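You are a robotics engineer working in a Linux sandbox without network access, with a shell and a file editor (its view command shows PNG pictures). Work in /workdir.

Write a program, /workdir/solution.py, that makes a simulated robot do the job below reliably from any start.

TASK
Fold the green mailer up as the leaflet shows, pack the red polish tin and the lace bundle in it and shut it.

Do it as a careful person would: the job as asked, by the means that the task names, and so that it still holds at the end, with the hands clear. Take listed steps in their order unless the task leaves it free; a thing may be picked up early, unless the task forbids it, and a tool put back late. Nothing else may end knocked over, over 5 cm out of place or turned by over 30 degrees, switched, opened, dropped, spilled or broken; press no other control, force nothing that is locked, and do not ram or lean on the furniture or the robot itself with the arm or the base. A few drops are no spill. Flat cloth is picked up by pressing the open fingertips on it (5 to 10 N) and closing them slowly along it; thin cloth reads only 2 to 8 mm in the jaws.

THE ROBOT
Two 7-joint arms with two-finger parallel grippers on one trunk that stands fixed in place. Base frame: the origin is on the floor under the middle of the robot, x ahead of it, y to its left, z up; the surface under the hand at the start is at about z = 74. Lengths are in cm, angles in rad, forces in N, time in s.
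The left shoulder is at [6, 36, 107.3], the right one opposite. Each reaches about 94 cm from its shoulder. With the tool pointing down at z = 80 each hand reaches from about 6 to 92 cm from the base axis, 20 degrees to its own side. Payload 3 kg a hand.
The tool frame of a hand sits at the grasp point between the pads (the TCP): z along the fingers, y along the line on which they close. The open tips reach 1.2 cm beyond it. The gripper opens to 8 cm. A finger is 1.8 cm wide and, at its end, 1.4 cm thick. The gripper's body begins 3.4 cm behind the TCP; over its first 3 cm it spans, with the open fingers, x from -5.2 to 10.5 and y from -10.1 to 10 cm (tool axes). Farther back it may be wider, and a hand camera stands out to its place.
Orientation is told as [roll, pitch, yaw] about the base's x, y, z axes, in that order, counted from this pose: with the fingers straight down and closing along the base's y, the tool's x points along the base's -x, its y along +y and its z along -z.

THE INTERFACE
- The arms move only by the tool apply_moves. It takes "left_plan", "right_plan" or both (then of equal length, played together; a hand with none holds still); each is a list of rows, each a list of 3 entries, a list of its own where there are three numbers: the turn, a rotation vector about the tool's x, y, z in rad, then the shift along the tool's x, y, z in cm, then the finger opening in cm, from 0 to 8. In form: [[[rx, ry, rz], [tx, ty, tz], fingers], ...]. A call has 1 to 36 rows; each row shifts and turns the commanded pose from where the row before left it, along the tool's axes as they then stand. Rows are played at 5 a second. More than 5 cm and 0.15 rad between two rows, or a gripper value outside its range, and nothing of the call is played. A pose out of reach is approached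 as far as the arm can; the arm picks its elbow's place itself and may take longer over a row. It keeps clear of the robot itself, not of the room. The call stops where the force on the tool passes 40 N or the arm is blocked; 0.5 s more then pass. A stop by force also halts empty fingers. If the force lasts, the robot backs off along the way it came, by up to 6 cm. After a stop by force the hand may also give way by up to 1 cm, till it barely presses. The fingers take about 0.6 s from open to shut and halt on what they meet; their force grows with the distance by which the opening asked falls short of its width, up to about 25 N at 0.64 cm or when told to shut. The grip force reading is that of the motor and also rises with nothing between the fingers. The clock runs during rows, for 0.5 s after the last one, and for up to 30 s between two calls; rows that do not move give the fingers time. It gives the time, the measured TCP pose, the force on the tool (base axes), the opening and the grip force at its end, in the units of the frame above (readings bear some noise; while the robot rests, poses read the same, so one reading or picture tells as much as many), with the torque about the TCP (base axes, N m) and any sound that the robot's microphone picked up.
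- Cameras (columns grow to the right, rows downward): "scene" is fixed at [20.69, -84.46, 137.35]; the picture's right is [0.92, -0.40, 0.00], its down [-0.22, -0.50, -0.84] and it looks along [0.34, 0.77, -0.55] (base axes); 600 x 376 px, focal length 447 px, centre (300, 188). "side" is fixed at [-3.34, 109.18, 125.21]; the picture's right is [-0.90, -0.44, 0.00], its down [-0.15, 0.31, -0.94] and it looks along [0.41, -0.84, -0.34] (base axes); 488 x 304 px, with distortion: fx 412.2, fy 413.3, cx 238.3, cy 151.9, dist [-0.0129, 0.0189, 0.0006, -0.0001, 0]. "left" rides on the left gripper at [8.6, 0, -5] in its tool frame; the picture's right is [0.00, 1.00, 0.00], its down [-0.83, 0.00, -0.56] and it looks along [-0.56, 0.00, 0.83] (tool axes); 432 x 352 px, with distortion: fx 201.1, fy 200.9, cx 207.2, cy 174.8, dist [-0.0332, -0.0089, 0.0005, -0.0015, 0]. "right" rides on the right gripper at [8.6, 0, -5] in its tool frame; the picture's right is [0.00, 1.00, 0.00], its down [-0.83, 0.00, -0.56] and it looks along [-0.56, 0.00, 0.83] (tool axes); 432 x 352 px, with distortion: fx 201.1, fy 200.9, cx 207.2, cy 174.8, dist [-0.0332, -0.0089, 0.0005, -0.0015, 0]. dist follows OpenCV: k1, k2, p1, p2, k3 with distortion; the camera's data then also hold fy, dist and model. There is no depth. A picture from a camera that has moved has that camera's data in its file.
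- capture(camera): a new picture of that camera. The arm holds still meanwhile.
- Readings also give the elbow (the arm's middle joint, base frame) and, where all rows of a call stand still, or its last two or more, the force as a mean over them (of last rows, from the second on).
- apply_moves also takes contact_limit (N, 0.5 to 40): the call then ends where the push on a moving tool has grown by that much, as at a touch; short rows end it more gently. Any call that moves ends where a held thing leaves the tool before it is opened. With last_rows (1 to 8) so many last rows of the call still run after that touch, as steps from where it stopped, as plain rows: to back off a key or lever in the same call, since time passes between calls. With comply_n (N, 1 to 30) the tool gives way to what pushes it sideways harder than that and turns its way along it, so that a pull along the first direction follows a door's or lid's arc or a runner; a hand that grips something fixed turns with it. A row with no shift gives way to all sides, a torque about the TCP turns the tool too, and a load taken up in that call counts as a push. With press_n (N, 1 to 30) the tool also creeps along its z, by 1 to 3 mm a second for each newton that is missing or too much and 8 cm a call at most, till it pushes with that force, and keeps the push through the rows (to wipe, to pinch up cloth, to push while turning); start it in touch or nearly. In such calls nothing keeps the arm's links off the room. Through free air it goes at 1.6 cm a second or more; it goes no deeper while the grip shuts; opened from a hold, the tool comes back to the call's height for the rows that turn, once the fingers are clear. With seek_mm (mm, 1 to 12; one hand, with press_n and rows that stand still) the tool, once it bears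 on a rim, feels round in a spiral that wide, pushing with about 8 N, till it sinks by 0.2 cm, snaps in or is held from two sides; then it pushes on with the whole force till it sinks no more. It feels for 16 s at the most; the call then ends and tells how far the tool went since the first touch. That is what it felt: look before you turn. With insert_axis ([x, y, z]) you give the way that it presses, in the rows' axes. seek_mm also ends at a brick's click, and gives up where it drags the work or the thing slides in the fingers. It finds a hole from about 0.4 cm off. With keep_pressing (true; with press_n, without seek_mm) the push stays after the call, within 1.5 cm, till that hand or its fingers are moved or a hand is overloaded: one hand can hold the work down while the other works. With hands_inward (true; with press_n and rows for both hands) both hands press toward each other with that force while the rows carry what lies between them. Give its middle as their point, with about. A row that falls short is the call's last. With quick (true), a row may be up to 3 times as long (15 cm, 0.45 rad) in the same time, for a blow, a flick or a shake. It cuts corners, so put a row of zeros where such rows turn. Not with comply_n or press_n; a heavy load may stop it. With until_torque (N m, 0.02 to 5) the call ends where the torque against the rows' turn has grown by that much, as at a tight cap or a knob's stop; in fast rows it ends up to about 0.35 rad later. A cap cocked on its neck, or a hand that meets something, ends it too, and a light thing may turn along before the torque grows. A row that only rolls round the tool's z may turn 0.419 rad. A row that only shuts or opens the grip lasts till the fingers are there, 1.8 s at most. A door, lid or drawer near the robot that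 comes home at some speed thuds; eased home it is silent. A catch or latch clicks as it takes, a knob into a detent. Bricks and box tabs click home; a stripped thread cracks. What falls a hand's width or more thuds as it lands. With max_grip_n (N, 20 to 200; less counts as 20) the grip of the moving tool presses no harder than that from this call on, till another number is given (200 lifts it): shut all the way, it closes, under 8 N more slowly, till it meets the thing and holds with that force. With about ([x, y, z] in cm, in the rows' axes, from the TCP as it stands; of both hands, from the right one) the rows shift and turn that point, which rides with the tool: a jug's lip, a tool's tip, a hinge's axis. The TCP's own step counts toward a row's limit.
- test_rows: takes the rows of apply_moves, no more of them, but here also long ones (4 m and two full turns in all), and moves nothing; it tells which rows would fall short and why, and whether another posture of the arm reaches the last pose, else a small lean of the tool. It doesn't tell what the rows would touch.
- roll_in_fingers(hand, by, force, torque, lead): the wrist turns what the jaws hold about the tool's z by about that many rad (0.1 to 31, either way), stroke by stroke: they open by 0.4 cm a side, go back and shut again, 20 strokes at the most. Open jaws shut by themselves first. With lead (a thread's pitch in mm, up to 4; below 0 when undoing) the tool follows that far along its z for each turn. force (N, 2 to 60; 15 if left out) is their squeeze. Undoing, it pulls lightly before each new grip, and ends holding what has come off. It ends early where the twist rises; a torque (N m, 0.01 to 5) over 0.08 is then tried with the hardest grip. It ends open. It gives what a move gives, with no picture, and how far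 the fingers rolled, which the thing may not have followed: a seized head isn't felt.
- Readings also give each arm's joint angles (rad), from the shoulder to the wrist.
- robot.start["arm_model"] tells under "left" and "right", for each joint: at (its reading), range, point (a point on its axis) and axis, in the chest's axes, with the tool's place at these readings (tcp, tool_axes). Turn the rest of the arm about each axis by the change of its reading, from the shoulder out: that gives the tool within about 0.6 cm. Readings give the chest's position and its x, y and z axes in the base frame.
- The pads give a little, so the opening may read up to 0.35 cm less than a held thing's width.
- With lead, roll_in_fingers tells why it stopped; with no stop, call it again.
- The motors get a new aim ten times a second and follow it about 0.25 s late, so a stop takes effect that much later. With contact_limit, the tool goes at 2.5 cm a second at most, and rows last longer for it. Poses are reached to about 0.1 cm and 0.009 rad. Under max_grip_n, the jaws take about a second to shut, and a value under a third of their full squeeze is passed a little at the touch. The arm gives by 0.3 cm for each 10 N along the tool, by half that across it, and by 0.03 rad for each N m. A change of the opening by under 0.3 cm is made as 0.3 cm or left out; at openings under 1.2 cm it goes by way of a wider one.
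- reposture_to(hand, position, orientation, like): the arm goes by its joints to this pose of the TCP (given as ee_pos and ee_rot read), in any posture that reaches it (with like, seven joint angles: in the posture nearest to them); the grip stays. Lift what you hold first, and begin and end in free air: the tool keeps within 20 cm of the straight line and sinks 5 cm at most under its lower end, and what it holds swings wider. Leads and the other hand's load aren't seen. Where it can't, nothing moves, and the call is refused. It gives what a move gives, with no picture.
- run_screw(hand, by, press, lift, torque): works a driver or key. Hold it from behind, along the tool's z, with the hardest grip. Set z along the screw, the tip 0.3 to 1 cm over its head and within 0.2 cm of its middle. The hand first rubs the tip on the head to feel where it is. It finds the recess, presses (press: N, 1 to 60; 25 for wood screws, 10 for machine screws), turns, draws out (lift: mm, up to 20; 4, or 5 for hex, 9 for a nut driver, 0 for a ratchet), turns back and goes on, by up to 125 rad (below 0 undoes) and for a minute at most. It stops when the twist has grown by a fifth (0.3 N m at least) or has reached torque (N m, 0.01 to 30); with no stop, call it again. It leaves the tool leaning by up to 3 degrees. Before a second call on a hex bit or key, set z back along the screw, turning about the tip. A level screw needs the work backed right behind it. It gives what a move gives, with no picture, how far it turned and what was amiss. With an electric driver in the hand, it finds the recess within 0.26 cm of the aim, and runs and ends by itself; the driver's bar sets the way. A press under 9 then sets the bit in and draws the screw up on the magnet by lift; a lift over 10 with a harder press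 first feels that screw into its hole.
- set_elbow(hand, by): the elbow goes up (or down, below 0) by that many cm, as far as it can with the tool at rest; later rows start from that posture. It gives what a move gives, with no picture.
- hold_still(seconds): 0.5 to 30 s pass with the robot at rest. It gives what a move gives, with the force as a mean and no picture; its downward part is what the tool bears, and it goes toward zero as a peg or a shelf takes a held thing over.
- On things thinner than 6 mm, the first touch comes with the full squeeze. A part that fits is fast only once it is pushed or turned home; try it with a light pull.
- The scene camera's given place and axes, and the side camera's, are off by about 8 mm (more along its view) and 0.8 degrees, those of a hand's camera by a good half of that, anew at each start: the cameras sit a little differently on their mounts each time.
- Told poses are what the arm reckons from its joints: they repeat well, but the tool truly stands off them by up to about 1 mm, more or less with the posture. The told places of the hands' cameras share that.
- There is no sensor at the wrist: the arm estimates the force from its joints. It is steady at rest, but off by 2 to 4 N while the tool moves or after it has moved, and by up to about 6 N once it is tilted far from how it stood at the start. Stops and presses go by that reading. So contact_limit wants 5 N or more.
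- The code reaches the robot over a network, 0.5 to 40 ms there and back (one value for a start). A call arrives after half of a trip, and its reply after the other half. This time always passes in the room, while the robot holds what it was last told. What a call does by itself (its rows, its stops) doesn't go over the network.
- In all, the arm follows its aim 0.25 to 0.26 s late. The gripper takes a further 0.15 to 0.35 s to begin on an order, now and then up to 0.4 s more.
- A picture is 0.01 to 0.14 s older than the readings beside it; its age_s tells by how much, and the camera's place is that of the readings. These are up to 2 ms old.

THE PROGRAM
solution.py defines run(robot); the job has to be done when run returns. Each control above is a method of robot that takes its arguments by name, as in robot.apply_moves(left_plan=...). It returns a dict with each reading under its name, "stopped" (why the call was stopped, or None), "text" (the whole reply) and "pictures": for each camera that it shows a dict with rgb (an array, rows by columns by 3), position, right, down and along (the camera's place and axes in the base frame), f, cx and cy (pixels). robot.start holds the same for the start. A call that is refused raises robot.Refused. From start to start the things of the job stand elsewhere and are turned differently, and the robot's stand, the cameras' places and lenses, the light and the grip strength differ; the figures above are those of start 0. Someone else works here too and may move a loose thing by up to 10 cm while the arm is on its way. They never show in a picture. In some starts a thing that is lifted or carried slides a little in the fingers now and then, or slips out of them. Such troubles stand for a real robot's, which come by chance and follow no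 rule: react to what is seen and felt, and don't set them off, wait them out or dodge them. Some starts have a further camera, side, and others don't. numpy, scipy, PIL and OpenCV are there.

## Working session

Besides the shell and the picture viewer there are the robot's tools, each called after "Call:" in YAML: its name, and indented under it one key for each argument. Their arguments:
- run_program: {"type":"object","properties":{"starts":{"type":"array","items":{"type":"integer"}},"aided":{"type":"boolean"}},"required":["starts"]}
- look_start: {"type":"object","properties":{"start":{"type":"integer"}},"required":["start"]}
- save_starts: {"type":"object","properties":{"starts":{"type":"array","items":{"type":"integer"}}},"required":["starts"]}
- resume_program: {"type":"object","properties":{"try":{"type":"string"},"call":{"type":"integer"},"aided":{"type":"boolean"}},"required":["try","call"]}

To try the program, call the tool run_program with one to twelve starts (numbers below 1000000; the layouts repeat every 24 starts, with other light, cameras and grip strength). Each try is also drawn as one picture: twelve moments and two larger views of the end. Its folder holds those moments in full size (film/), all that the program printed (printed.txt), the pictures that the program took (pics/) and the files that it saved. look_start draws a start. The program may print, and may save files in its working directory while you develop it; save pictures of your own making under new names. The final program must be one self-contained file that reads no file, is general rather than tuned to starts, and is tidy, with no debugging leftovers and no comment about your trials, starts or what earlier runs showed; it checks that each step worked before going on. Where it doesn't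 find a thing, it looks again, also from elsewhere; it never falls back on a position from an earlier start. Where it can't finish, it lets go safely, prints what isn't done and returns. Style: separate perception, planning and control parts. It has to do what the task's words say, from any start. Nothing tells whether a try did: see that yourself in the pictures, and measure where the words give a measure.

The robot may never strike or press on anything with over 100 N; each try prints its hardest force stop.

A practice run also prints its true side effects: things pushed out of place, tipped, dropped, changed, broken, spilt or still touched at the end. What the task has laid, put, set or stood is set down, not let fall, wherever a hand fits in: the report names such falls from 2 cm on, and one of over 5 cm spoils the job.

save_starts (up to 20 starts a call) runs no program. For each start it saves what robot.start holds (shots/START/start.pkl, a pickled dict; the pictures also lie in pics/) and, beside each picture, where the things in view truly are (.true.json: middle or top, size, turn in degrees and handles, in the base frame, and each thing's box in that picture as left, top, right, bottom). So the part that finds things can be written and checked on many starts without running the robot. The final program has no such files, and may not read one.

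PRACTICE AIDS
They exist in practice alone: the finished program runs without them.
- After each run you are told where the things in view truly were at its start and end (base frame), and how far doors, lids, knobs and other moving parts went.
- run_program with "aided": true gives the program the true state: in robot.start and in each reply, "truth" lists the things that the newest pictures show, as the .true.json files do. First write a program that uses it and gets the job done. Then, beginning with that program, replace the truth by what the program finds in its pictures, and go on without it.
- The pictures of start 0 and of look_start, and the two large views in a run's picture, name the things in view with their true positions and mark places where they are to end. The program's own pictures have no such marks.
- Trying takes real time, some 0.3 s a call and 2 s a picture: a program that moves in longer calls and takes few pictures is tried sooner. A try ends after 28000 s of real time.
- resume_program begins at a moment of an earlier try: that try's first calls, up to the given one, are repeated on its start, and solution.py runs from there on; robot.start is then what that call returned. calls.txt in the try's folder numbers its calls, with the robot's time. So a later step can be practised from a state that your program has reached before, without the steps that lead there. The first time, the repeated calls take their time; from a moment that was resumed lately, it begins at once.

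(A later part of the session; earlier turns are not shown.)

Call:
run_program:
  starts: [1000,1001,1002,1003,1004,1005,1006,1007,1008,1009,1010,1011]
  aided: false

```text
start 1000: the program ran to its end; ended at 763 s after 594 calls; force stops 0; side effects: none; picture: runs/103_start1000/film.png
truly, at the start (base frame, cm): green mailer middle [44.8, 4.0, 74.1], turned -105.0 degrees; red polish tin middle [38.6, 31.1, 75.0], turned -117.0 degrees; green mailer inside top [45.2, 3.9, 74.3], turned -105.0 degrees; lace bundle middle [30.0, -27.6, 74.8], turned -136.0 degrees; leaflet middle [65.7, -38.3, 87.3], turned -72.0 degrees; green mailer right lid wing middle [58.9, -11.1, 74.1], turned to 0.0 degrees (shut 90.0, open 0.0); green mailer left inner wall middle [49.9, 23.3, 74.1], turned to 0.0 degrees (shut 90.0, open 0.0); green mailer left wall top middle [49.0, 20.0, 74.1], turned to 0.0 degrees (shut 90.0, open 0.0); green mailer right back ear middle [50.1, -9.8, 74.1], turned to 0.0 degrees (shut 90.0, open 0.0); green mailer left outer wall middle [48.1, 16.6, 74.1], turned to -0.0 degrees (shut 90.0, open 0.0); green mailer left front ear middle [39.5, 17.8, 74.1], turned to -0.0 degrees (shut 90.0, open 0.0); green mailer lid middle [61.7, -0.5, 74.1], turned to -0.0 degrees (shut 90.0, open 0.0); green mailer tuck flap middle [69.6, -2.6, 74.1], turned to -0.0 degrees (shut 90.0, open 0.0); green mailer left back ear middle [56.3, 13.4, 74.1], turned to 0.0 degrees (shut 90.0, open 0.0); green mailer right inner wall middle [39.7, -15.2, 74.1], turned to 0.0 degrees (shut 90.0, open 0.0); green mailer right wall top middle [40.6, -11.9, 74.1], turned to 0.0 degrees (shut 90.0, open 0.0)
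truly, at the end (base frame, cm): green mailer middle [44.8, 4.0, 74.1], turned -105.0 degrees; red polish tin middle [38.6, 31.1, 75.0], turned -117.0 degrees; green mailer inside top [45.2, 3.9, 74.3], turned -105.0 degrees; lace bundle middle [26.7, -23.0, 74.8], turned -146.0 degrees; green mailer left inner wall middle [49.9, 23.3, 74.1], turned to 0.0 degrees (shut 90.0, open 0.0); leaflet middle [65.7, -38.3, 87.3], turned -72.0 degrees; green mailer left wall top middle [49.0, 20.0, 74.1], turned to 0.0 degrees (shut 90.0, open 0.0); green mailer left front ear middle [39.5, 17.8, 74.1], turned to -0.0 degrees (shut 90.0, open 0.0); green mailer left outer wall middle [48.1, 16.6, 74.1], turned to -0.0 degrees (shut 90.0, open 0.0)
truly, parts that move: green mailer right lid wing turns from 90 (shut) to 0 (open) degrees: 0 at the start, 0 to 0 on the way, 0 at the end; green mailer left inner wall turns from 90 (shut) to 0 (open) degrees: 0 at the start, 0 to 0 on the way, 0 at the end; green mailer left wall top turns from 90 (shut) to 0 (open) degrees: 0 at the start, 0 to 0 on the way, 0 at the end; green mailer right back ear turns from 90 (shut) to 0 (open) degrees: 0 at the start, 0 to 0 on the way, 0 at the end; green mailer left outer wall turns from 90 (shut) to 0 (open) degrees: -0 at the start, -0 to -0 on the way, -0 at the end; green mailer left front ear turns from 90 (shut) to 0 (open) degrees: -0 at the start, -0 to -0 on the way, -0 at the end; green mailer lid turns from 90 (shut) to 0 (open) degrees: -0 at the start, -0 to -0 on the way, -0 at the end; green mailer tuck flap turns from 90 (shut) to 0 (open) degrees: -0 at the start, -0 to -0 on the way, -0 at the end
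Trying to break the back crease: the lace bundle could not be gripped.
Trying to break the back crease: the lace bundle could not be gripped.
Trying to break the back crease: the lace bundle could not be gripped.
Trying to break the back crease: the lace bundle could not be gripped.
Trying to break the back crease: the lace bundle could not be gripped.
Not done: break the back crease, raise the front wall, raise the back wall, fold the left ears in, lock the left wall, fold the right ears in, lock the right wall, pack the lace bundle, pack the tin, fold the tuck flap, fold the left wing, fold the right wing, shut the lid, press the lid home

start 1001: the program ran to its end; ended at 1246 s after 713 calls; force stops 1, the hardest at 40 N; side effects: none; picture: runs/103_start1001/film.png
truly, at the start (base frame, cm): green mailer middle [58.5, 4.9, 74.1], turned -24.0 degrees; red polish tin middle [36.1, 23.4, 75.0], turned 109.0 degrees; green mailer inside top [58.7, 5.3, 74.3], turned -24.0 degrees; lace bundle middle [62.3, -19.7, 74.8], turned -25.0 degrees; green mailer left lid wing middle [55.4, 25.3, 74.1], turned to 0.0 degrees (shut 90.0, open 0.0); leaflet middle [80.7, -39.3, 87.3], turned -86.0 degrees; green mailer left back ear middle [51.0, 17.7, 74.1], turned to 0.0 degrees (shut 90.0, open 0.0); green mailer right front ear middle [66.0, -7.9, 74.1], turned to -0.0 degrees (shut 90.0, open 0.0); green mailer lid middle [65.5, 20.9, 74.1], turned to -0.0 degrees (shut 90.0, open 0.0); green mailer tuck flap middle [68.8, 28.4, 74.1], turned to -0.0 degrees (shut 90.0, open 0.0); green mailer left wall top middle [43.4, 11.5, 74.1], turned to 0.0 degrees (shut 90.0, open 0.0); green mailer back wall middle [62.0, 13.0, 74.1], turned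 to -0.0 degrees (shut 90.0, open 0.0); green mailer left inner wall middle [40.3, 12.9, 74.1], turned to 0.0 degrees (shut 90.0, open 0.0); green mailer left outer wall middle [46.6, 10.1, 74.1], turned to -0.0 degrees (shut 90.0, open 0.0); green mailer front wall middle [55.0, -3.1, 74.1], turned to 0.0 degrees (shut 90.0, open 0.0); green mailer right wall top middle [73.6, -1.7, 74.1], turned to 0.0 degrees (shut 90.0, open 0.0)
truly, at the end (base frame, cm): green mailer middle [43.6, 1.6, 74.1], turned -93.0 degrees; red polish tin middle [42.0, 5.2, 75.3], turned -163.0 degrees; green mailer inside top [44.0, 1.5, 74.3], turned -93.0 degrees; lace bundle middle [43.9, -1.3, 75.1], turned 34.0 degrees; green mailer left wall top middle [44.0, 11.1, 80.5], turned to 86.4 degrees (shut 90.0, open 0.0); green mailer right wall top middle [43.1, -8.0, 80.5], turned to 87.0 degrees (shut 90.0, open 0.0); green mailer left outer wall middle [44.0, 11.4, 77.3], turned to 89.6 degrees (shut 90.0, open 0.0)
truly, parts that move: green mailer left lid wing turns from 90 (shut) to 0 (open) degrees: 0 at the start, 0 to 172 on the way, 92.2 at the end; green mailer left back ear turns from 90 (shut) to 0 (open) degrees: 0 at the start, -60.3 to 149.6 on the way, 89.5 at the end; green mailer right front ear turns from 90 (shut) to 0 (open) degrees: -0 at the start, -0.8 to 165.7 on the way, 89.5 at the end; green mailer lid turns from 90 (shut) to 0 (open) degrees: -0 at the start, -0.8 to 91.5 on the way, 91.4 at the end; green mailer tuck flap turns from 90 (shut) to 0 (open) degrees: -0 at the start, -0 to 104.7 on the way, 88.2 at the end; green mailer left wall top turns from 90 (shut) to 0 (open) degrees: 0 at the start, 0 to 89.6 on the way, 86.4 at the end; green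 mailer back wall turns from 90 (shut) to 0 (open) degrees: -0 at the start, -0.4 to 158.4 on the way, 91 at the end; green mailer left inner wall turns from 90 (shut) to 0 (open) degrees: 0 at the start, 0 to 124 on the way, 92.9 at the end
Trying to break the back crease: the right hand does not hold the right inner wall.
The mailer is folded, packed and shut.

start 1002: the program ran to its end; ended at 1055 s after 645 calls; force stops 0; side effects: none; picture: runs/103_start1002/film.png
truly, at the start (base frame, cm): green mailer middle [43.8, -13.4, 74.1], turned -98.0 degrees; red polish tin middle [66.3, 5.8, 75.0], turned -22.0 degrees; green mailer inside top [44.2, -13.4, 74.3], turned -98.0 degrees; lace bundle middle [37.0, -40.6, 74.8], turned 150.0 degrees; green mailer right inner wall middle [40.9, -33.1, 74.1], turned to 0.0 degrees (shut 90.0, open 0.0); green mailer right wall top middle [41.4, -29.7, 74.1], turned to 0.0 degrees (shut 90.0, open 0.0); green mailer right outer wall middle [41.9, -26.2, 74.1], turned to -0.0 degrees (shut 90.0, open 0.0); green mailer right front ear middle [33.5, -24.0, 74.1], turned to -0.0 degrees (shut 90.0, open 0.0); green mailer right back ear middle [50.6, -26.5, 74.1], turned to 0.0 degrees (shut 90.0, open 0.0); green mailer front wall middle [35.1, -12.1, 74.1], turned to 0.0 degrees (shut 90.0, open 0.0); green mailer right lid wing middle [59.5, -26.8, 74.1], turned to 0.0 degrees (shut 90.0, open 0.0); green mailer back wall middle [52.5, -14.6, 74.1], turned to -0.0 degrees (shut 90.0, open 0.0); green mailer lid middle [61.0, -15.9, 74.1], turned to -0.0 degrees (shut 90.0, open 0.0)
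truly, at the end (base frame, cm): green mailer middle [52.6, 10.9, 74.1], turned -83.0 degrees; red polish tin middle [50.7, 14.0, 75.3], turned -35.0 degrees; green mailer inside top [53.0, 11.0, 74.3], turned -83.0 degrees; lace bundle middle [53.4, 8.3, 75.1], turned 42.0 degrees; green mailer left wall top middle [51.4, 20.4, 80.5], turned to 87.7 degrees (shut 90.0, open 0.0); green mailer left outer wall middle [51.3, 20.7, 77.3], turned to 89.6 degrees (shut 90.0, open 0.0); green mailer left front ear middle [48.2, 20.0, 77.2], turned to 89.5 degrees (shut 90.0, open 0.0); green mailer left lid wing middle [51.6, 19.5, 77.9], turned to 92.7 degrees (shut 90.0, open 0.0); green mailer left inner wall middle [51.4, 20.0, 77.4], turned to 91.7 degrees (shut 90.0, open 0.0); green mailer left back ear middle [54.5, 20.7, 77.1], turned to 89.5 degrees (shut 90.0, open 0.0); green mailer lid middle [52.6, 10.9, 80.2], turned to 91.5 degrees (shut 90.0, open 0.0)
truly, parts that move: green mailer right inner wall turns from 90 (shut) to 0 (open) degrees: 0 at the start, 0 to 129.1 on the way, 91.8 at the end; green mailer right wall top turns from 90 (shut) to 0 (open) degrees: 0 at the start, -0.1 to 90.9 on the way, 87.5 at the end; green mailer right outer wall turns from 90 (shut) to 0 (open) degrees: -0 at the start, -7.6 to 90.5 on the way, 89.6 at the end; green mailer right front ear turns from 90 (shut) to 0 (open) degrees: -0 at the start, -0 to 167.7 on the way, 89.5 at the end; green mailer right back ear turns from 90 (shut) to 0 (open) degrees: 0 at the start, -60.4 to 158.2 on the way, 89.5 at the end; green mailer front wall turns from 90 (shut) to 0 (open) degrees: 0 at the start, 0 to 90.1 on the way, 89.3 at the end; green mailer right lid wing turns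 from 90 (shut) to 0 (open) degrees: 0 at the start, -0.1 to 172 on the way, 93.7 at the end; green mailer back wall turns from 90 (shut) to 0 (open) degrees: -0 at the start, -0.4 to 158.4 on the way, 90.9 at the end
Trying to pack the tin: the tin slipped out of the fingers.
The mailer is folded, packed and shut.

start 1003: the program ran to its end; ended at 1096 s after 672 calls; force stops 0; side effects: none; picture: runs/103_start1003/film.png
truly, at the start (base frame, cm): green mailer middle [45.0, -11.1, 74.1], turned 31.0 degrees; red polish tin middle [44.2, 27.6, 75.0], turned -130.0 degrees; green mailer inside top [44.8, -10.7, 74.3], turned 31.0 degrees; lace bundle middle [53.5, -33.6, 74.8], turned -28.0 degrees; green mailer left front ear middle [39.2, -24.7, 74.1], turned to -0.0 degrees (shut 90.0, open 0.0); green mailer front wall middle [49.5, -18.6, 74.1], turned to 0.0 degrees (shut 90.0, open 0.0); green mailer left outer wall middle [33.9, -17.7, 74.1], turned to -0.0 degrees (shut 90.0, open 0.0); green mailer left wall top middle [30.9, -19.5, 74.1], turned to -0.0 degrees (shut 90.0, open 0.0); green mailer right lid wing middle [45.5, 9.6, 74.1], turned to 0.0 degrees (shut 90.0, open 0.0); green mailer left inner wall middle [28.0, -21.3, 74.1], turned to 0.0 degrees (shut 90.0, open 0.0); green mailer right back ear middle [50.9, 2.6, 74.1], turned to 0.0 degrees (shut 90.0, open 0.0); green mailer right front ear middle [59.8, -12.3, 74.1], turned to -0.0 degrees (shut 90.0, open 0.0); green mailer right inner wall middle [62.1, -0.8, 74.1], turned to 0.0 degrees (shut 90.0, open 0.0); green mailer right wall top middle [59.2, -2.6, 74.1], turned to 0.0 degrees (shut 90.0, open 0.0); green mailer left back ear middle [30.3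, -9.8, 74.1], turned to 0.0 degrees (shut 90.0, open 0.0); green mailer right outer wall middle [56.2, -4.4, 74.1], turned to -0.0 degrees (shut 90.0, open 0.0)
truly, at the end (base frame, cm): green mailer middle [52.6, 11.1, 74.1], turned -87.0 degrees; red polish tin middle [51.2, 14.5, 75.3], turned -122.0 degrees; green mailer inside top [53.0, 11.1, 74.3], turned -87.0 degrees; lace bundle middle [53.0, 8.3, 75.1], turned 37.0 degrees; green mailer left wall top middle [52.1, 20.6, 80.5], turned to 87.1 degrees (shut 90.0, open 0.0); green mailer left outer wall middle [52.1, 20.9, 77.3], turned to 89.6 degrees (shut 90.0, open 0.0); green mailer left front ear middle [49.0, 20.4, 77.2], turned to 89.5 degrees (shut 90.0, open 0.0); green mailer left lid wing middle [52.3, 19.6, 77.9], turned to 92.9 degrees (shut 90.0, open 0.0); green mailer left inner wall middle [52.2, 20.2, 77.4], turned to 92.2 degrees (shut 90.0, open 0.0); green mailer left back ear middle [55.2, 20.7, 77.1], turned to 89.5 degrees (shut 90.0, open 0.0); green mailer lid middle [52.7, 11.1, 80.2], turned to 91.5 degrees (shut 90.0, open 0.0)
truly, parts that move: green mailer left front ear turns from 90 (shut) to 0 (open) degrees: -0 at the start, -0 to 160.7 on the way, 89.5 at the end; green mailer front wall turns from 90 (shut) to 0 (open) degrees: 0 at the start, 0 to 89.9 on the way, 89.3 at the end; green mailer left outer wall turns from 90 (shut) to 0 (open) degrees: -0 at the start, -0.9 to 90.5 on the way, 89.6 at the end; green mailer left wall top turns from 90 (shut) to 0 (open) degrees: -0 at the start, -0 to 90.1 on the way, 87.1 at the end; green mailer right lid wing turns from 90 (shut) to 0 (open) degrees: 0 at the start, 0 to 172 on the way, 92.5 at the end; green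 mailer left inner wall turns from 90 (shut) to 0 (open) degrees: 0 at the start, 0 to 123.1 on the way, 92.2 at the end; green mailer right back ear turns from 90 (shut) to 0 (open) degrees: 0 at the start, -64.5 to 164.2 on the way, 89.5 at the end; green mailer right front ear turns from 90 (shut) to 0 (open) degrees: -0 at the start, -1.7 to 162 on the way, 89.5 at the end
Trying to pack the tin: the left hand was stopped: stopped in row 8 (left hand): the held thing left the tool; the commanded pose is now the measured one.
The mailer is folded, packed and shut.

start 1004: the program ran to its end; ended at 1025 s after 599 calls; force stops 5, the hardest at 45 N; side effects: wm laces was dropped, not set down; picture: runs/103_start1004/film.png
truly, at the start (base frame, cm): green mailer middle [52.4, -9.2, 74.1], turned 29.0 degrees; red polish tin middle [65.8, 25.8, 75.0], turned -42.0 degrees; green mailer inside top [52.2, -8.8, 74.3], turned 29.0 degrees; lace bundle middle [55.7, -30.8, 74.8], turned 176.0 degrees; green mailer right lid wing middle [53.5, 11.4, 74.1], turned to 0.0 degrees (shut 90.0, open 0.0); green mailer right back ear middle [58.7, 4.2, 74.1], turned to 0.0 degrees (shut 90.0, open 0.0); green mailer left front ear middle [46.1, -22.6, 74.1], turned to -0.0 degrees (shut 90.0, open 0.0); green mailer right inner wall middle [69.8, 0.5, 74.1], turned to 0.0 degrees (shut 90.0, open 0.0); green mailer right wall top middle [66.8, -1.2, 74.1], turned to 0.0 degrees (shut 90.0, open 0.0); green mailer front wall middle [56.6, -16.9, 74.1], turned to 0.0 degrees (shut 90.0, open 0.0); green mailer right outer wall middle [63.7, -2.9, 74.1], turned to -0.0 degrees (shut 90.0, open 0.0); green mailer lid middle [43.9, 6.1, 74.1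], turned to -0.0 degrees (shut 90.0, open 0.0); green mailer back wall middle [48.1, -1.5, 74.1], turned to -0.0 degrees (shut 90.0, open 0.0); green mailer tuck flap middle [39.9, 13.3, 74.1], turned to -0.0 degrees (shut 90.0, open 0.0); green mailer left outer wall middle [41.0, -15.5, 74.1], turned to -0.0 degrees (shut 90.0, open 0.0); green mailer left wall top middle [37.9, -17.2, 74.1], turned to -0.0 degrees (shut 90.0, open 0.0)
truly, at the end (base frame, cm): green mailer middle [53.8, 8.1, 74.1], turned -85.0 degrees; red polish tin middle [66.8, 38.9, 75.0], turned -43.0 degrees; green mailer inside top [54.2, 8.2, 74.3], turned -85.0 degrees; lace bundle middle [53.8, 10.5, 75.1], turned 168.0 degrees; green mailer left inner wall middle [52.8, 20.6, 81.9], turned to 68.8 degrees (shut 90.0, open 0.0); green mailer left lid wing middle [62.1, 19.8, 85.4], turned to -1.4 degrees (shut 90.0, open 0.0); green mailer left wall top middle [52.7, 22.3, 79.2], turned to 10.0 degrees (shut 90.0, open 0.0); green mailer left front ear middle [47.6, 17.5, 78.1], turned to 82.9 degrees (shut 90.0, open 0.0); green mailer left outer wall middle [52.9, 20.0, 76.5], turned to 48.4 degrees (shut 90.0, open 0.0); green mailer left back ear middle [57.2, 18.7, 77.7], turned to 72.0 degrees (shut 90.0, open 0.0); green mailer tuck flap middle [65.2, 9.0, 93.4], turned to 1.3 degrees (shut 90.0, open 0.0); green mailer lid middle [62.9, 8.9, 85.4], turned to 0.4 degrees (shut 90.0, open 0.0); green mailer right inner wall middle [55.4, -11.6, 75.1], turned to 8.5 degrees (shut 90.0, open 0.0)
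truly, parts that move: green mailer right lid wing turns from 90 (shut) to 0 (open) degrees: 0 at the start, 0 to 0.2 on the way, 0.2 at the end; green mailer right back ear turns from 90 (shut) to 0 (open) degrees: 0 at the start, -9.2 to 0.3 on the way, -0.7 at the end; green mailer left front ear turns from 90 (shut) to 0 (open) degrees: -0 at the start, -0.7 to 163.1 on the way, 82.9 at the end; green mailer right inner wall turns from 90 (shut) to 0 (open) degrees: 0 at the start, 0 to 48.9 on the way, 8.5 at the end; green mailer right wall top turns from 90 (shut) to 0 (open) degrees: 0 at the start, -0.5 to 18.1 on the way, 3.8 at the end; green mailer front wall turns from 90 (shut) to 0 (open) degrees: 0 at the start, 0 to 89.9 on the way, 53.6 at the end; green mailer right outer wall turns from 90 (shut) to 0 (open) degrees: -0 at the start, -0.6 to 15.2 on the way, 1.5 at the end; green mailer lid turns from 90 (shut) to 0 (open) degrees: -0 at the start, -0.7 to 10.9 on the way, 0.4 at the end
Trying to break the back crease: the lace bundle is nowhere to be seen.
Trying to raise the back wall: it did not hold.
Trying to lock the left wall: the left hand was stopped: stopped in row 21 (left hand): the force on the tool passed its limit at 41 N (the readings are from after the stop); the commanded pose is now the measured one.
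Trying to lock the left wall: the left hand was stopped: stopped in row 3 (left hand): the force on the tool passed its limit at 45 N (the readings are from after the stop); the commanded pose is now the measured one.
Trying to lock the left wall: the left hand was stopped: left hand out of reach, approached as far as the arm can.
Trying to lock the left wall: the left hand was stopped: stopped in row 20 (left hand): the force on the tool passed its limit at 43 N (the readings are from after the stop); the commanded pose is now the measured one.
Trying to lock the left wall: the left hand was stopped: left hand out of reach, approached as far as the arm can.
Not done: lock the left wall, fold the right ears in, lock the right wall, pack the lace bundle, pack the tin, fold the tuck flap, fold the left wing, fold the right wing, shut the lid, press the lid home

start 1005: the program ran to its end; ended at 1058 s after 612 calls; force stops 1, the hardest at 46 N; side effects: none; picture: runs/103_start1005/film.png
truly, at the start (base frame, cm): green mailer middle [55.3, 9.7, 74.1], turned 63.0 degrees; red polish tin middle [62.4, 41.3, 75.0], turned -95.0 degrees; green mailer inside top [54.9, 9.9, 74.3], turned 63.0 degrees; lace bundle middle [36.3, -34.9, 74.8], turned 18.0 degrees; green mailer right lid wing middle [44.8, 27.5, 74.1], turned to 0.0 degrees (shut 90.0, open 0.0); green mailer right back ear middle [53.0, 24.4, 74.1], turned to 0.0 degrees (shut 90.0, open 0.0); green mailer right inner wall middle [64.4, 27.5, 74.1], turned to 0.0 degrees (shut 90.0, open 0.0); green mailer right wall top middle [62.8, 24.4, 74.1], turned to 0.0 degrees (shut 90.0, open 0.0); green mailer right outer wall middle [61.2, 21.3, 74.1], turned to -0.0 degrees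 (shut 90.0, open 0.0); green mailer lid middle [39.8, 17.7, 74.1], turned to -0.0 degrees (shut 90.0, open 0.0); green mailer back wall middle [47.5, 13.8, 74.1], turned to -0.0 degrees (shut 90.0, open 0.0); green mailer tuck flap middle [32.4, 21.5, 74.1], turned to -0.0 degrees (shut 90.0, open 0.0); green mailer left front ear middle [57.6, -4.9, 74.1], turned to -0.0 degrees (shut 90.0, open 0.0); leaflet middle [74.1, -35.2, 87.3], turned -81.0 degrees; green mailer left inner wall middle [46.2, -8.0, 74.1], turned to 0.0 degrees (shut 90.0, open 0.0); green mailer left wall top middle [47.8, -4.9, 74.1], turned to 0.0 degrees (shut 90.0, open 0.0)
truly, at the end (base frame, cm): green mailer middle [52.3, 29.0, 74.1], turned -93.0 degrees; red polish tin middle [51.0, 32.3, 75.3], turned -97.0 degrees; green mailer inside top [52.7, 29.0, 74.3], turned -93.0 degrees; lace bundle middle [52.5, 26.3, 75.1], turned -147.0 degrees; green mailer left wall top middle [52.8, 38.5, 80.5], turned to 87.3 degrees (shut 90.0, open 0.0); green mailer left lid wing middle [52.8, 37.7, 77.9], turned to 91.4 degrees (shut 90.0, open 0.0); green mailer lid middle [52.4, 29.0, 80.2], turned to 91.3 degrees (shut 90.0, open 0.0); green mailer left front ear middle [49.6, 38.7, 77.2], turned to 89.5 degrees (shut 90.0, open 0.0); green mailer left outer wall middle [52.8, 38.9, 77.3], turned to 89.6 degrees (shut 90.0, open 0.0); green mailer left inner wall middle [52.7, 38.2, 77.4], turned to 92.0 degrees (shut 90.0, open 0.0); green mailer left back ear middle [55.8, 38.4, 77.1], turned to 89.5 degrees (shut 90.0, open 0.0); green mailer front wall middle [46.6, 29.3, 77.3], turned to 89.3 degrees (shut 90.0, open 0.0); green mailer tuck flap middle [46.9, 29.3, 77.2], turned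 to 88.3 degrees (shut 90.0, open 0.0); green mailer back wall middle [57.9, 28.8, 77.3], turned to 91.1 degrees (shut 90.0, open 0.0); green mailer right wall top middle [51.9, 19.5, 80.5], turned to 87.7 degrees (shut 90.0, open 0.0); green mailer right lid wing middle [52.0, 20.4, 77.9], turned to 91.6 degrees (shut 90.0, open 0.0)
truly, parts that move: green mailer right lid wing turns from 90 (shut) to 0 (open) degrees: 0 at the start, 0 to 172 on the way, 91.6 at the end; green mailer right back ear turns from 90 (shut) to 0 (open) degrees: 0 at the start, -57.2 to 164.9 on the way, 89.5 at the end; green mailer right inner wall turns from 90 (shut) to 0 (open) degrees: 0 at the start, 0 to 133.4 on the way, 91.6 at the end; green mailer right wall top turns from 90 (shut) to 0 (open) degrees: 0 at the start, -1.2 to 91 on the way, 87.7 at the end; green mailer right outer wall turns from 90 (shut) to 0 (open) degrees: -0 at the start, -0 to 90.5 on the way, 89.6 at the end; green mailer lid turns from 90 (shut) to 0 (open) degrees: -0 at the start, -0.6 to 91.5 on the way, 91.3 at the end; green mailer back wall turns from 90 (shut) to 0 (open) degrees: -0 at the start, -0.4 to 157.5 on the way, 91.1 at the end; green mailer tuck flap turns from 90 (shut) to 0 (open) degrees: -0 at the start, -0 to 106.5 on the way, 88.3 at the end
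The mailer is folded, packed and shut.

start 1006: the program ran to its end; ended at 1002 s after 574 calls; force stops 1, the hardest at 40 N; side effects: none; picture: runs/103_start1006/film.png
truly, at the start (base frame, cm): green mailer middle [54.4, 1.3, 74.1], turned -83.0 degrees; red polish tin middle [65.2, 25.1, 75.0], turned 38.0 degrees; green mailer inside top [54.8, 1.3, 74.3], turned -83.0 degrees; lace bundle middle [53.3, -37.0, 74.8], turned -75.0 degrees; green mailer right inner wall middle [56.8, -18.5, 74.1], turned to 0.0 degrees (shut 90.0, open 0.0); green mailer right wall top middle [56.4, -15.1, 74.1], turned to 0.0 degrees (shut 90.0, open 0.0); green mailer right outer wall middle [56.0, -11.6, 74.1], turned to -0.0 degrees (shut 90.0, open 0.0); green mailer right front ear middle [47.2, -11.7, 74.1], turned to -0.0 degrees (shut 90.0, open 0.0); green mailer right back ear middle [64.4, -9.5, 74.1], turned to 0.0 degrees (shut 90.0, open 0.0); green mailer left inner wall middle [51.9, 21.1, 74.1], turned to 0.0 degrees (shut 90.0, open 0.0); green mailer left wall top middle [52.3, 17.7, 74.1], turned to 0.0 degrees (shut 90.0, open 0.0); green mailer left outer wall middle [52.8, 14.2, 74.1], turned to -0.0 degrees (shut 90.0, open 0.0); green mailer left front ear middle [44.3, 12.1, 74.1], turned to -0.0 degrees (shut 90.0, open 0.0); green mailer left back ear middle [61.5, 14.3, 74.1], turned to 0.0 degrees (shut 90.0, open 0.0); leaflet middle [85.5, -39.8, 87.3], turned -78.0 degrees; green mailer right lid wing middle [73.1, -7.5, 74.1], turned to 0.0 degrees (shut 90.0, open 0.0)
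truly, at the end (base frame, cm): green mailer middle [49.2, 2.2, 74.1], turned -98.0 degrees; red polish tin middle [48.7, 5.8, 75.3], turned -15.0 degrees; green mailer inside top [49.6, 2.1, 74.3], turned -98.0 degrees; lace bundle middle [49.2, -0.4, 75.1], turned 28.0 degrees; green mailer left wall top middle [50.5, 11.6, 80.5], turned to 86.8 degrees (shut 90.0, open 0.0); green mailer right wall top middle [47.8, -7.3, 80.5], turned to 88.2 degrees (shut 90.0, open 0.0); green mailer left front ear middle [47.4, 12.0, 77.2], turned to 89.5 degrees (shut 90.0, open 0.0); green mailer left outer wall middle [50.6, 11.9, 77.3], turned to 89.6 degrees (shut 90.0, open 0.0); green mailer left inner wall middle [50.5, 11.2, 77.4], turned to 92.5 degrees (shut 90.0, open 0.0); green mailer left lid wing middle [50.5, 10.7, 77.9], turned to 92.0 degrees (shut 90.0, open 0.0)
truly, parts that move: green mailer right inner wall turns from 90 (shut) to 0 (open) degrees: 0 at the start, 0 to 131.6 on the way, 91.2 at the end; green mailer right wall top turns from 90 (shut) to 0 (open) degrees: 0 at the start, -0.2 to 91.2 on the way, 88.2 at the end; green mailer right outer wall turns from 90 (shut) to 0 (open) degrees: -0 at the start, -11.4 to 90.5 on the way, 89.6 at the end; green mailer right front ear turns from 90 (shut) to 0 (open) degrees: -0 at the start, -0 to 165.1 on the way, 89.5 at the end; green mailer right back ear turns from 90 (shut) to 0 (open) degrees: 0 at the start, -59.8 to 162.3 on the way, 89.5 at the end; green mailer left inner wall turns from 90 (shut) to 0 (open) degrees: 0 at the start, -0.1 to 129.1 on the way, 92.5 at the end; green mailer left wall top turns from 90 (shut) to 0 (open) degrees: 0 at the start, -0.2 to 89.8 on the way,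 86.8 at the end; green mailer left outer wall turns from 90 (shut) to 0 (open) degrees: -0 at the start, -1.9 to 90.5 on the way, 89.6 at the end
The mailer is folded, packed and shut.

start 1007: the program ran to its end; ended at 1051 s after 630 calls; force stops 2, the hardest at 45 N; side effects: none; picture: runs/103_start1007/film.png
truly, at the start (base frame, cm): green mailer middle [45.3, 2.1, 74.1], turned 25.0 degrees; red polish tin middle [38.9, 41.0, 75.0], turned 173.0 degrees; green mailer inside top [45.2, 2.5, 74.3], turned 25.0 degrees; lace bundle middle [40.8, -28.3, 74.8], turned -73.0 degrees; green mailer right lid wing middle [48.1, 22.6, 74.1], turned to 0.0 degrees (shut 90.0, open 0.0); green mailer front wall middle [49.0, -5.8, 74.1], turned to 0.0 degrees (shut 90.0, open 0.0); green mailer right back ear middle [52.6, 15.0, 74.1], turned to 0.0 degrees (shut 90.0, open 0.0); green mailer right front ear middle [59.8, -0.8, 74.1], turned to -0.0 degrees (shut 90.0, open 0.0); green mailer right inner wall middle [63.4, 10.4, 74.1], turned to 0.0 degrees (shut 90.0, open 0.0); green mailer right wall top middle [60.3, 9.0, 74.1], turned to 0.0 degrees (shut 90.0, open 0.0); green mailer right outer wall middle [57.2, 7.5, 74.1], turned to -0.0 degrees (shut 90.0, open 0.0); green mailer left front ear middle [38.0, -10.7, 74.1], turned to -0.0 degrees (shut 90.0, open 0.0); green mailer lid middle [38.1, 18.0, 74.1], turned to -0.0 degrees (shut 90.0, open 0.0); green mailer back wall middle [41.7, 10.1, 74.1], turned to -0.0 degrees (shut 90.0, open 0.0); leaflet middle [80.5, -42.7, 87.3], turned -91.0 degrees; green mailer tuck flap middle [34.6, 25.5, 74.1], turned to -0.0 degrees (shut 90.0, open 0.0)
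truly, at the end (base frame, cm): green mailer middle [52.3, 17.4, 74.1], turned -92.0 degrees; red polish tin middle [51.2, 20.9, 75.3], turned 170.0 degrees; green mailer inside top [52.7, 17.4, 74.3], turned -92.0 degrees; lace bundle middle [52.5, 15.0, 75.1], turned -147.0 degrees; green mailer left wall top middle [52.7, 26.9, 80.5], turned to 87.7 degrees (shut 90.0, open 0.0); green mailer left front ear middle [49.6, 27.0, 77.2], turned to 89.5 degrees (shut 90.0, open 0.0); green mailer left outer wall middle [52.7, 27.3, 77.3], turned to 89.6 degrees (shut 90.0, open 0.0); green mailer left lid wing middle [52.8, 26.0, 77.9], turned to 92.3 degrees (shut 90.0, open 0.0); green mailer left inner wall middle [52.7, 26.5, 77.4], turned to 91.6 degrees (shut 90.0, open 0.0); green mailer left back ear middle [55.8, 26.8, 77.1], turned to 89.5 degrees (shut 90.0, open 0.0); green mailer lid middle [52.4, 17.4, 80.2], turned to 91.5 degrees (shut 90.0, open 0.0); green mailer front wall middle [46.6, 17.6, 77.3], turned to 89.3 degrees (shut 90.0, open 0.0); green mailer tuck flap middle [47.0, 17.6, 77.2], turned to 88.1 degrees (shut 90.0, open 0.0); green mailer back wall middle [57.9, 17.2, 77.3], turned to 90.9 degrees (shut 90.0, open 0.0)
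truly, parts that move: green mailer right lid wing turns from 90 (shut) to 0 (open) degrees: 0 at the start, 0 to 172 on the way, 91.3 at the end; green mailer front wall turns from 90 (shut) to 0 (open) degrees: 0 at the start, 0 to 90.1 on the way, 89.3 at the end; green mailer right back ear turns from 90 (shut) to 0 (open) degrees: 0 at the start, -58.8 to 161.8 on the way, 89.5 at the end; green mailer right front ear turns from 90 (shut) to 0 (open) degrees: -0 at the start, -1.6 to 161.8 on the way, 89.5 at the end; green mailer right inner wall turns from 90 (shut) to 0 (open) degrees: 0 at the start, 0 to 135.4 on the way, 92.5 at the end; green mailer right wall top turns from 90 (shut) to 0 (open) degrees: 0 at the start, -2.2 to 90.5 on the way, 86.8 at the end; green mailer right outer wall turns from 90 (shut) to 0 (open) degrees: -0 at the start, -0 to 90.5 on the way, 89.6 at the end; green mailer left front ear turns from 90 (shut) to 0 (open) degrees: -0 at the start, -0 to 160.7 on the way, 89.5 at the end
The mailer is folded, packed and shut.

start 1008: the program ran to its end; ended at 1036 s after 620 calls; force stops 0; side effects: none; picture: runs/103_start1008/film.png
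truly, at the start (base frame, cm): green mailer middle [45.2, 10.8, 74.1], turned -72.0 degrees; red polish tin middle [51.6, 37.5, 75.0], turned 73.0 degrees; green mailer inside top [45.5, 11.0, 74.3], turned -72.0 degrees; lace bundle middle [63.2, -5.1, 74.8], turned -134.0 degrees; green mailer right wall top middle [50.3, -4.8, 74.1], turned to 0.0 degrees (shut 90.0, open 0.0); green mailer right inner wall middle [51.4, -8.1, 74.1], turned to 0.0 degrees (shut 90.0, open 0.0); green mailer right outer wall middle [49.3, -1.5, 74.1], turned to -0.0 degrees (shut 90.0, open 0.0); green mailer right front ear middle [40.7, -3.3, 74.1], turned to -0.0 degrees (shut 90.0, open 0.0); green mailer right back ear middle [57.2, 2.2, 74.1], turned to 0.0 degrees (shut 90.0, open 0.0); green mailer front wall middle [36.8, 8.1, 74.1], turned to 0.0 degrees (shut 90.0, open 0.0); green mailer back wall middle [53.5, 13.6, 74.1], turned to -0.0 degrees (shut 90.0, open 0.0); green mailer right lid wing middle [65.2, 5.9, 74.1], turned to 0.0 degrees (shut 90.0, open 0.0); green mailer left lid wing middle [58.3, 26.8, 74.1], turned to 0.0 degrees (shut 90.0, open 0.0); green mailer left inner wall middle [38.9, 29.7, 74.1], turned to 0.0 degrees (shut 90.0, open 0.0); green mailer left back ear middle [49.6, 24.9, 74.1], turned to 0.0 degrees (shut 90.0, open 0.0); green mailer left wall top middle [40.0, 26.5, 74.1], turned to 0.0 degrees (shut 90.0, open 0.0)
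truly, at the end (base frame, cm): green mailer middle [49.4, 23.2, 74.1], turned -98.0 degrees; red polish tin middle [48.0, 27.0, 75.3], turned 67.0 degrees; green mailer inside top [49.8, 23.2, 74.3], turned -98.0 degrees; lace bundle middle [49.2, 20.5, 75.1], turned -153.0 degrees; green mailer left wall top middle [50.7, 32.6, 80.5], turned to 87.5 degrees (shut 90.0, open 0.0); green mailer left front ear middle [47.6, 33.1, 77.2], turned to 89.5 degrees (shut 90.0, open 0.0); green mailer left lid wing middle [50.7, 31.7, 77.9], turned to 92.9 degrees (shut 90.0, open 0.0); green mailer left outer wall middle [50.8, 33.0, 77.3], turned to 89.6 degrees (shut 90.0, open 0.0); green mailer left inner wall middle [50.7, 32.3, 77.4], turned to 91.8 degrees (shut 90.0, open 0.0); green mailer left back ear middle [53.8, 32.2, 77.1], turned to 89.5 degrees (shut 90.0, open 0.0); green mailer lid middle [49.4, 23.2, 80.2], turned to 91.3 degrees (shut 90.0, open 0.0); green mailer front wall middle [43.7, 24.0, 77.3], turned to 89.3 degrees (shut 90.0, open 0.0); green mailer tuck flap middle [44.0, 24.0, 77.2], turned to 88.3 degrees (shut 90.0, open 0.0); green mailer back wall middle [54.9, 22.4, 77.3], turned to 91.1 degrees (shut 90.0, open 0.0); green mailer right wall top middle [48.0, 13.8, 80.5], turned to 87.5 degrees (shut 90.0, open 0.0); leaflet middle [74.2, -37.9, 87.3], turned -93.0 degrees
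truly, parts that move: green mailer right wall top turns from 90 (shut) to 0 (open) degrees: 0 at the start, -0.2 to 90.3 on the way, 87.5 at the end; green mailer right inner wall turns from 90 (shut) to 0 (open) degrees: 0 at the start, 0 to 131.8 on the way, 91.9 at the end; green mailer right outer wall turns from 90 (shut) to 0 (open) degrees: -0 at the start, -6 to 90.5 on the way, 89.6 at the end; green mailer right front ear turns from 90 (shut) to 0 (open) degrees: -0 at the start, -0 to 165 on the way, 89.5 at the end; green mailer right back ear turns from 90 (shut) to 0 (open) degrees: 0 at the start, -58.4 to 157.2 on the way, 89.5 at the end; green mailer front wall turns from 90 (shut) to 0 (open) degrees: 0 at the start, 0 to 90.1 on the way, 89.3 at the end; green mailer back wall turns from 90 (shut) to 0 (open) degrees: -0 at the start, -0.4 to 157.9 on the way, 91.1 at the end; green mailer right lid wing turns from 90 (shut) to 0 (open) degrees: 0 at the start, 0 to 172 on the way, 92 at the end
The mailer is folded, packed and shut.

start 1009: the program ran to its end; ended at 1033 s after 591 calls; force stops 0; side effects: none; picture: runs/103_start1009/film.png
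truly, at the start (base frame, cm): green mailer middle [36.1, 15.2, 74.1], turned -101.0 degrees; red polish tin middle [46.0, 44.6, 75.0], turned 148.0 degrees; green mailer inside top [36.5, 15.2, 74.3], turned -101.0 degrees; lace bundle middle [31.0, -27.7, 74.8], turned -114.0 degrees; green mailer right lid wing middle [51.2, 1.2, 74.1], turned to 0.0 degrees (shut 90.0, open 0.0); green mailer right back ear middle [42.4, 1.8, 74.1], turned to 0.0 degrees (shut 90.0, open 0.0); green mailer right inner wall middle [32.4, -4.3, 74.1], turned to 0.0 degrees (shut 90.0, open 0.0); green mailer right wall top middle [33.1, -1.0, 74.1], turned to 0.0 degrees (shut 90.0, open 0.0); green mailer right outer wall middle [33.7, 2.5, 74.1], turned to -0.0 degrees (shut 90.0, open 0.0); green mailer left inner wall middle [39.8, 34.8, 74.1], turned to 0.0 degrees (shut 90.0, open 0.0); green mailer lid middle [53.2, 12.0, 74.1], turned to -0.0 degrees (shut 90.0, open 0.0); green mailer back wall middle [44.8, 13.6, 74.1], turned to -0.0 degrees (shut 90.0, open 0.0); green mailer left wall top middle [39.1, 31.4, 74.1], turned to 0.0 degrees (shut 90.0, open 0.0); green mailer tuck flap middle [61.4, 10.5, 74.1], turned to -0.0 degrees (shut 90.0, open 0.0); green mailer left back ear middle [46.8, 25.4, 74.1], turned to 0.0 degrees (shut 90.0, open 0.0); green mailer left outer wall middle [38.5, 28.0, 74.1], turned to -0.0 degrees (shut 90.0, open 0.0)
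truly, at the end (base frame, cm): green mailer middle [46.6, -3.9, 74.1], turned -103.0 degrees; red polish tin middle [45.9, -0.1, 75.3], turned 137.0 degrees; green mailer inside top [47.0, -4.0, 74.3], turned -103.0 degrees; lace bundle middle [46.6, -6.5, 75.1], turned -156.0 degrees; green mailer right wall top middle [44.5, -13.2, 80.5], turned to 87.1 degrees (shut 90.0, open 0.0); green mailer right outer wall middle [44.4, -13.6, 77.3], turned to 89.6 degrees (shut 90.0, open 0.0); green mailer right back ear middle [47.5, -13.9, 77.1], turned to 89.5 degrees (shut 90.0, open 0.0); green mailer right lid wing middle [44.8, -12.3, 77.9], turned to 92.8 degrees (shut 90.0, open 0.0); green mailer right inner wall middle [44.6, -12.9, 77.4], turned to 92.2 degrees (shut 90.0, open 0.0); green mailer right front ear middle [41.4, -12.5, 77.2], turned to 89.5 degrees (shut 90.0, open 0.0); leaflet middle [75.2, -22.0, 87.3], turned -86.0 degrees
truly, parts that move: green mailer right lid wing turns from 90 (shut) to 0 (open) degrees: 0 at the start, 0 to 172 on the way, 92.8 at the end; green mailer right back ear turns from 90 (shut) to 0 (open) degrees: 0 at the start, -63.4 to 162.9 on the way, 89.5 at the end; green mailer right inner wall turns from 90 (shut) to 0 (open) degrees: 0 at the start, 0 to 132.4 on the way, 92.2 at the end; green mailer right wall top turns from 90 (shut) to 0 (open) degrees: 0 at the start, -0.3 to 90.6 on the way, 87.1 at the end; green mailer right outer wall turns from 90 (shut) to 0 (open) degrees: -0 at the start, -7.9 to 90.5 on the way, 89.6 at the end; green mailer left inner wall turns from 90 (shut) to 0 (open) degrees: 0 at the start, -0.5 to 130.2 on the way, 92.2 at the end; green mailer lid turns from 90 (shut) to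 0 (open) degrees: -0 at the start, -0.9 to 91.2 on the way, 91.2 at the end; green mailer back wall turns from 90 (shut) to 0 (open) degrees: -0 at the start, -0.3 to 159.4 on the way, 91.2 at the end
The mailer is folded, packed and shut.

start 1010: the program ran to its end; ended at 1041 s after 611 calls; force stops 0; side effects: none; picture: runs/103_start1010/film.png
truly, at the start (base frame, cm): green mailer middle [37.9, -9.0, 74.1], turned -70.0 degrees; red polish tin middle [40.4, 20.0, 75.0], turned -69.0 degrees; green mailer inside top [38.3, -8.9, 74.3], turned -70.0 degrees; lace bundle middle [43.0, -40.1, 74.8], turned -10.0 degrees; green mailer right inner wall middle [44.7, -27.8, 74.1], turned to 0.0 degrees (shut 90.0, open 0.0); green mailer left lid wing middle [50.6, 7.3, 74.1], turned to 0.0 degrees (shut 90.0, open 0.0); green mailer right wall top middle [43.5, -24.5, 74.1], turned to 0.0 degrees (shut 90.0, open 0.0); green mailer right outer wall middle [42.3, -21.3, 74.1], turned to -0.0 degrees (shut 90.0, open 0.0); green mailer tuck flap middle [62.1, -0.3, 74.1], turned to -0.0 degrees (shut 90.0, open 0.0); green mailer right front ear middle [33.8, -23.3, 74.1], turned to -0.0 degrees (shut 90.0, open 0.0); green mailer right back ear middle [50.1, -17.4, 74.1], turned to 0.0 degrees (shut 90.0, open 0.0); green mailer lid middle [54.3, -3.1, 74.1], turned to -0.0 degrees (shut 90.0, open 0.0); green mailer left back ear middle [42.0, 5.2, 74.1], turned to 0.0 degrees (shut 90.0, open 0.0); leaflet middle [72.3, -36.6, 87.3], turned -109.0 degrees; green mailer back wall middle [46.2, -6.0, 74.1], turned to -0.0 degrees (shut 90.0, open 0.0); green mailer right lid wing middle [58.1, -13.5, 74.1], turned to 0.0 degrees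 (shut 90.0, open 0.0)
truly, at the end (base frame, cm): green mailer middle [52.7, 23.1, 74.1], turned -98.0 degrees; red polish tin middle [51.1, 26.4, 75.3], turned -75.0 degrees; green mailer inside top [53.0, 23.0, 74.3], turned -98.0 degrees; lace bundle middle [52.6, 20.6, 75.1], turned -153.0 degrees; green mailer left wall top middle [54.0, 32.5, 80.5], turned to 87.1 degrees (shut 90.0, open 0.0); green mailer left front ear middle [50.8, 32.9, 77.2], turned to 89.5 degrees (shut 90.0, open 0.0); green mailer left lid wing middle [54.0, 31.6, 77.9], turned to 91.9 degrees (shut 90.0, open 0.0); green mailer left outer wall middle [54.0, 32.8, 77.3], turned to 89.6 degrees (shut 90.0, open 0.0); green mailer left inner wall middle [53.9, 32.1, 77.4], turned to 92.2 degrees (shut 90.0, open 0.0); green mailer lid middle [52.7, 23.1, 80.2], turned to 91.5 degrees (shut 90.0, open 0.0); green mailer left back ear middle [57.0, 32.1, 77.1], turned to 89.5 degrees (shut 90.0, open 0.0); green mailer front wall middle [47.0, 23.9, 77.3], turned to 89.3 degrees (shut 90.0, open 0.0); green mailer tuck flap middle [47.3, 23.8, 77.2], turned to 88.1 degrees (shut 90.0, open 0.0); leaflet middle [72.3, -36.6, 87.3], turned -109.0 degrees; green mailer back wall middle [58.2, 22.3, 77.3], turned to 90.9 degrees (shut 90.0, open 0.0); green mailer right wall top middle [51.3, 13.6, 80.5], turned to 87.3 degrees (shut 90.0, open 0.0)
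truly, parts that move: green mailer right inner wall turns from 90 (shut) to 0 (open) degrees: 0 at the start, 0 to 135.8 on the way, 92 at the end; green mailer left lid wing turns from 90 (shut) to 0 (open) degrees: 0 at the start, 0 to 172 on the way, 91.9 at the end; green mailer right wall top turns from 90 (shut) to 0 (open) degrees: 0 at the start, -0.4 to 90.7 on the way, 87.3 at the end; green mailer right outer wall turns from 90 (shut) to 0 (open) degrees: -0 at the start, -0.2 to 90.5 on the way, 89.6 at the end; green mailer tuck flap turns from 90 (shut) to 0 (open) degrees: -0 at the start, -0 to 106.2 on the way, 88.1 at the end; green mailer right front ear turns from 90 (shut) to 0 (open) degrees: -0 at the start, -1.7 to 163.9 on the way, 89.5 at the end; green mailer right back ear turns from 90 (shut) to 0 (open) degrees: 0 at the start, -66.5 to 160.7 on the way, 89.5 at the end; green mailer lid turns from 90 (shut) to 0 (open) degrees: -0 at the start, -0.5 to 91.5 on the way, 91.5 at the end
The mailer is folded, packed and shut.

start 1011: the program ran to its end; ended at 983 s after 554 calls; force stops 0; side effects: none; picture: runs/103_start1011/film.png
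truly, at the start (base frame, cm): green mailer middle [48.9, 0.7, 74.1], turned -105.0 degrees; red polish tin middle [37.0, 31.4, 75.0], turned 75.0 degrees; green mailer inside top [49.3, 0.6, 74.3], turned -105.0 degrees; lace bundle middle [39.7, -38.5, 74.8], turned 166.0 degrees; green mailer left inner wall middle [54.2, 19.9, 74.1], turned to 0.0 degrees (shut 90.0, open 0.0); green mailer left wall top middle [53.3, 16.6, 74.1], turned to 0.0 degrees (shut 90.0, open 0.0); leaflet middle [76.3, -37.6, 87.3], turned -89.0 degrees; green mailer left outer wall middle [52.4, 13.2, 74.1], turned to -0.0 degrees (shut 90.0, open 0.0); green mailer right lid wing middle [62.9, -14.5, 74.1], turned to 0.0 degrees (shut 90.0, open 0.0); green mailer left back ear middle [60.4, 10.0, 74.1], turned to 0.0 degrees (shut 90.0, open 0.0); green mailer right back ear middle [54.1, -13.1, 74.1], turned to 0.0 degrees (shut 90.0, open 0.0); green mailer right inner wall middle [43.7, -18.5, 74.1], turned to 0.0 degrees (shut 90.0, open 0.0); green mailer right wall top middle [44.6, -15.2, 74.1], turned to 0.0 degrees (shut 90.0, open 0.0); green mailer left front ear middle [43.7, 14.6, 74.1], turned to -0.0 degrees (shut 90.0, open 0.0); green mailer right outer wall middle [45.5, -11.8, 74.1], turned to -0.0 degrees (shut 90.0, open 0.0); green mailer left lid wing middle [68.7, 6.7, 74.1], turned to 0.0 degrees (shut 90.0, open 0.0)
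truly, at the end (base frame, cm): green mailer middle [46.2, -3.8, 74.1], turned -103.0 degrees; red polish tin middle [45.5, -0.3, 75.3], turned 63.0 degrees; green mailer inside top [46.6, -3.9, 74.3], turned -103.0 degrees; lace bundle middle [45.9, -6.2, 75.1], turned 23.0 degrees; green mailer right wall top middle [44.1, -13.1, 80.5], turned to 86.8 degrees (shut 90.0, open 0.0); green mailer right outer wall middle [44.0, -13.4, 77.3], turned to 89.6 degrees (shut 90.0, open 0.0); green mailer right back ear middle [47.1, -13.7, 77.1], turned to 89.5 degrees (shut 90.0, open 0.0); leaflet middle [76.3, -37.6, 87.3], turned -89.0 degrees; green mailer right lid wing middle [44.4, -12.1, 77.9], turned to 94.6 degrees (shut 90.0, open 0.0); green mailer right inner wall middle [44.2, -12.7, 77.4], turned to 92.6 degrees (shut 90.0, open 0.0); green mailer right front ear middle [41.0, -12.3, 77.2], turned to 89.5 degrees (shut 90.0, open 0.0)
truly, parts that move: green mailer left inner wall turns from 90 (shut) to 0 (open) degrees: 0 at the start, 0 to 124.8 on the way, 91 at the end; green mailer left wall top turns from 90 (shut) to 0 (open) degrees: 0 at the start, -0.1 to 91.1 on the way, 88.4 at the end; green mailer left outer wall turns from 90 (shut) to 0 (open) degrees: -0 at the start, -1.8 to 90.5 on the way, 89.6 at the end; green mailer right lid wing turns from 90 (shut) to 0 (open) degrees: 0 at the start, 0 to 172 on the way, 94.6 at the end; green mailer left back ear turns from 90 (shut) to 0 (open) degrees: 0 at the start, -59.1 to 152.1 on the way, 89.5 at the end; green mailer right back ear turns from 90 (shut) to 0 (open) degrees: 0 at the start, -59.1 to 161.2 on the way, 89.5 at the end; green mailer right inner wall turns from 90 (shut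) to 0 (open) degrees: 0 at the start, 0 to 135.2 on the way, 92.6 at the end; green mailer right wall top turns from 90 (shut) to 0 (open) degrees: 0 at the start, -0.8 to 90.5 on the way, 86.8 at the end
The mailer is folded, packed and shut.
```

```bash
cd /workdir; ls runs/103_start1000 | head; sed -n 55,125p runs/103_start1000/calls.txt | cut -c1-170
```

```text
calls.txt
film
film.png
pics
printed.txt
solution.py
55 93.1 s apply_moves
56 97.9 s reposture_to
57 100.2 s apply_moves
58 100.9 s apply_moves
59 100.9 s capture
60 102.3 s apply_moves
61 102.3 s capture
62 104.2 s apply_moves
63 104.2 s capture
64 105.7 s apply_moves
65 107.1 s apply_moves
66 107.8 s apply_moves
67 110.3 s apply_moves
68 111.0 s apply_moves
69 111.0 s capture
70 112.9 s apply_moves
71 114.9 s apply_moves
72 115.6 s apply_moves
73 115.6 s capture
74 118.9 s apply_moves
75 119.6 s apply_moves
76 119.7 s capture
77 120.6 s apply_moves
78 124.3 s apply_moves
79 125.4 s apply_moves
80 125.4 s capture
81 127.2 s apply_moves
82 127.2 s capture
83 127.9 s apply_moves
84 129.5 s apply_moves
85 130.2 s apply_moves
86 132.5 s apply_moves
87 133.2 s apply_moves
88 133.2 s capture
89 135.8 s apply_moves
90 138.4 s apply_moves
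91 139.2 s apply_moves
92 139.2 s capture
93 142.5 s apply_moves
94 143.2 s apply_moves
95 143.3 s capture
96 144.2 s apply_moves
97 147.9 s apply_moves
98 149.3 s apply_moves
99 149.3 s capture
100 151.0 s apply_moves
101 151.1 s capture
102 151.8 s apply_moves
103 153.1 s apply_moves
104 153.8 s apply_moves
105 156.3 s apply_moves
106 157.0 s apply_moves
107 157.1 s capture
108 158.8 s apply_moves
109 160.8 s apply_moves
110 161.5 s apply_moves
111 161.5 s capture
112 164.7 s apply_moves
113 165.4 s apply_moves
114 165.4 s capture
115 166.3 s apply_moves
116 168.9 s apply_moves
117 170.2 s reposture_to
118 173.2 s apply_moves
119 174.3 s apply_moves
120 174.3 s capture
121 176.0 s apply_moves
122 176.0 s capture
123 178.0 s apply_moves
124 178.0 s capture
125 178.7 s apply_moves
```

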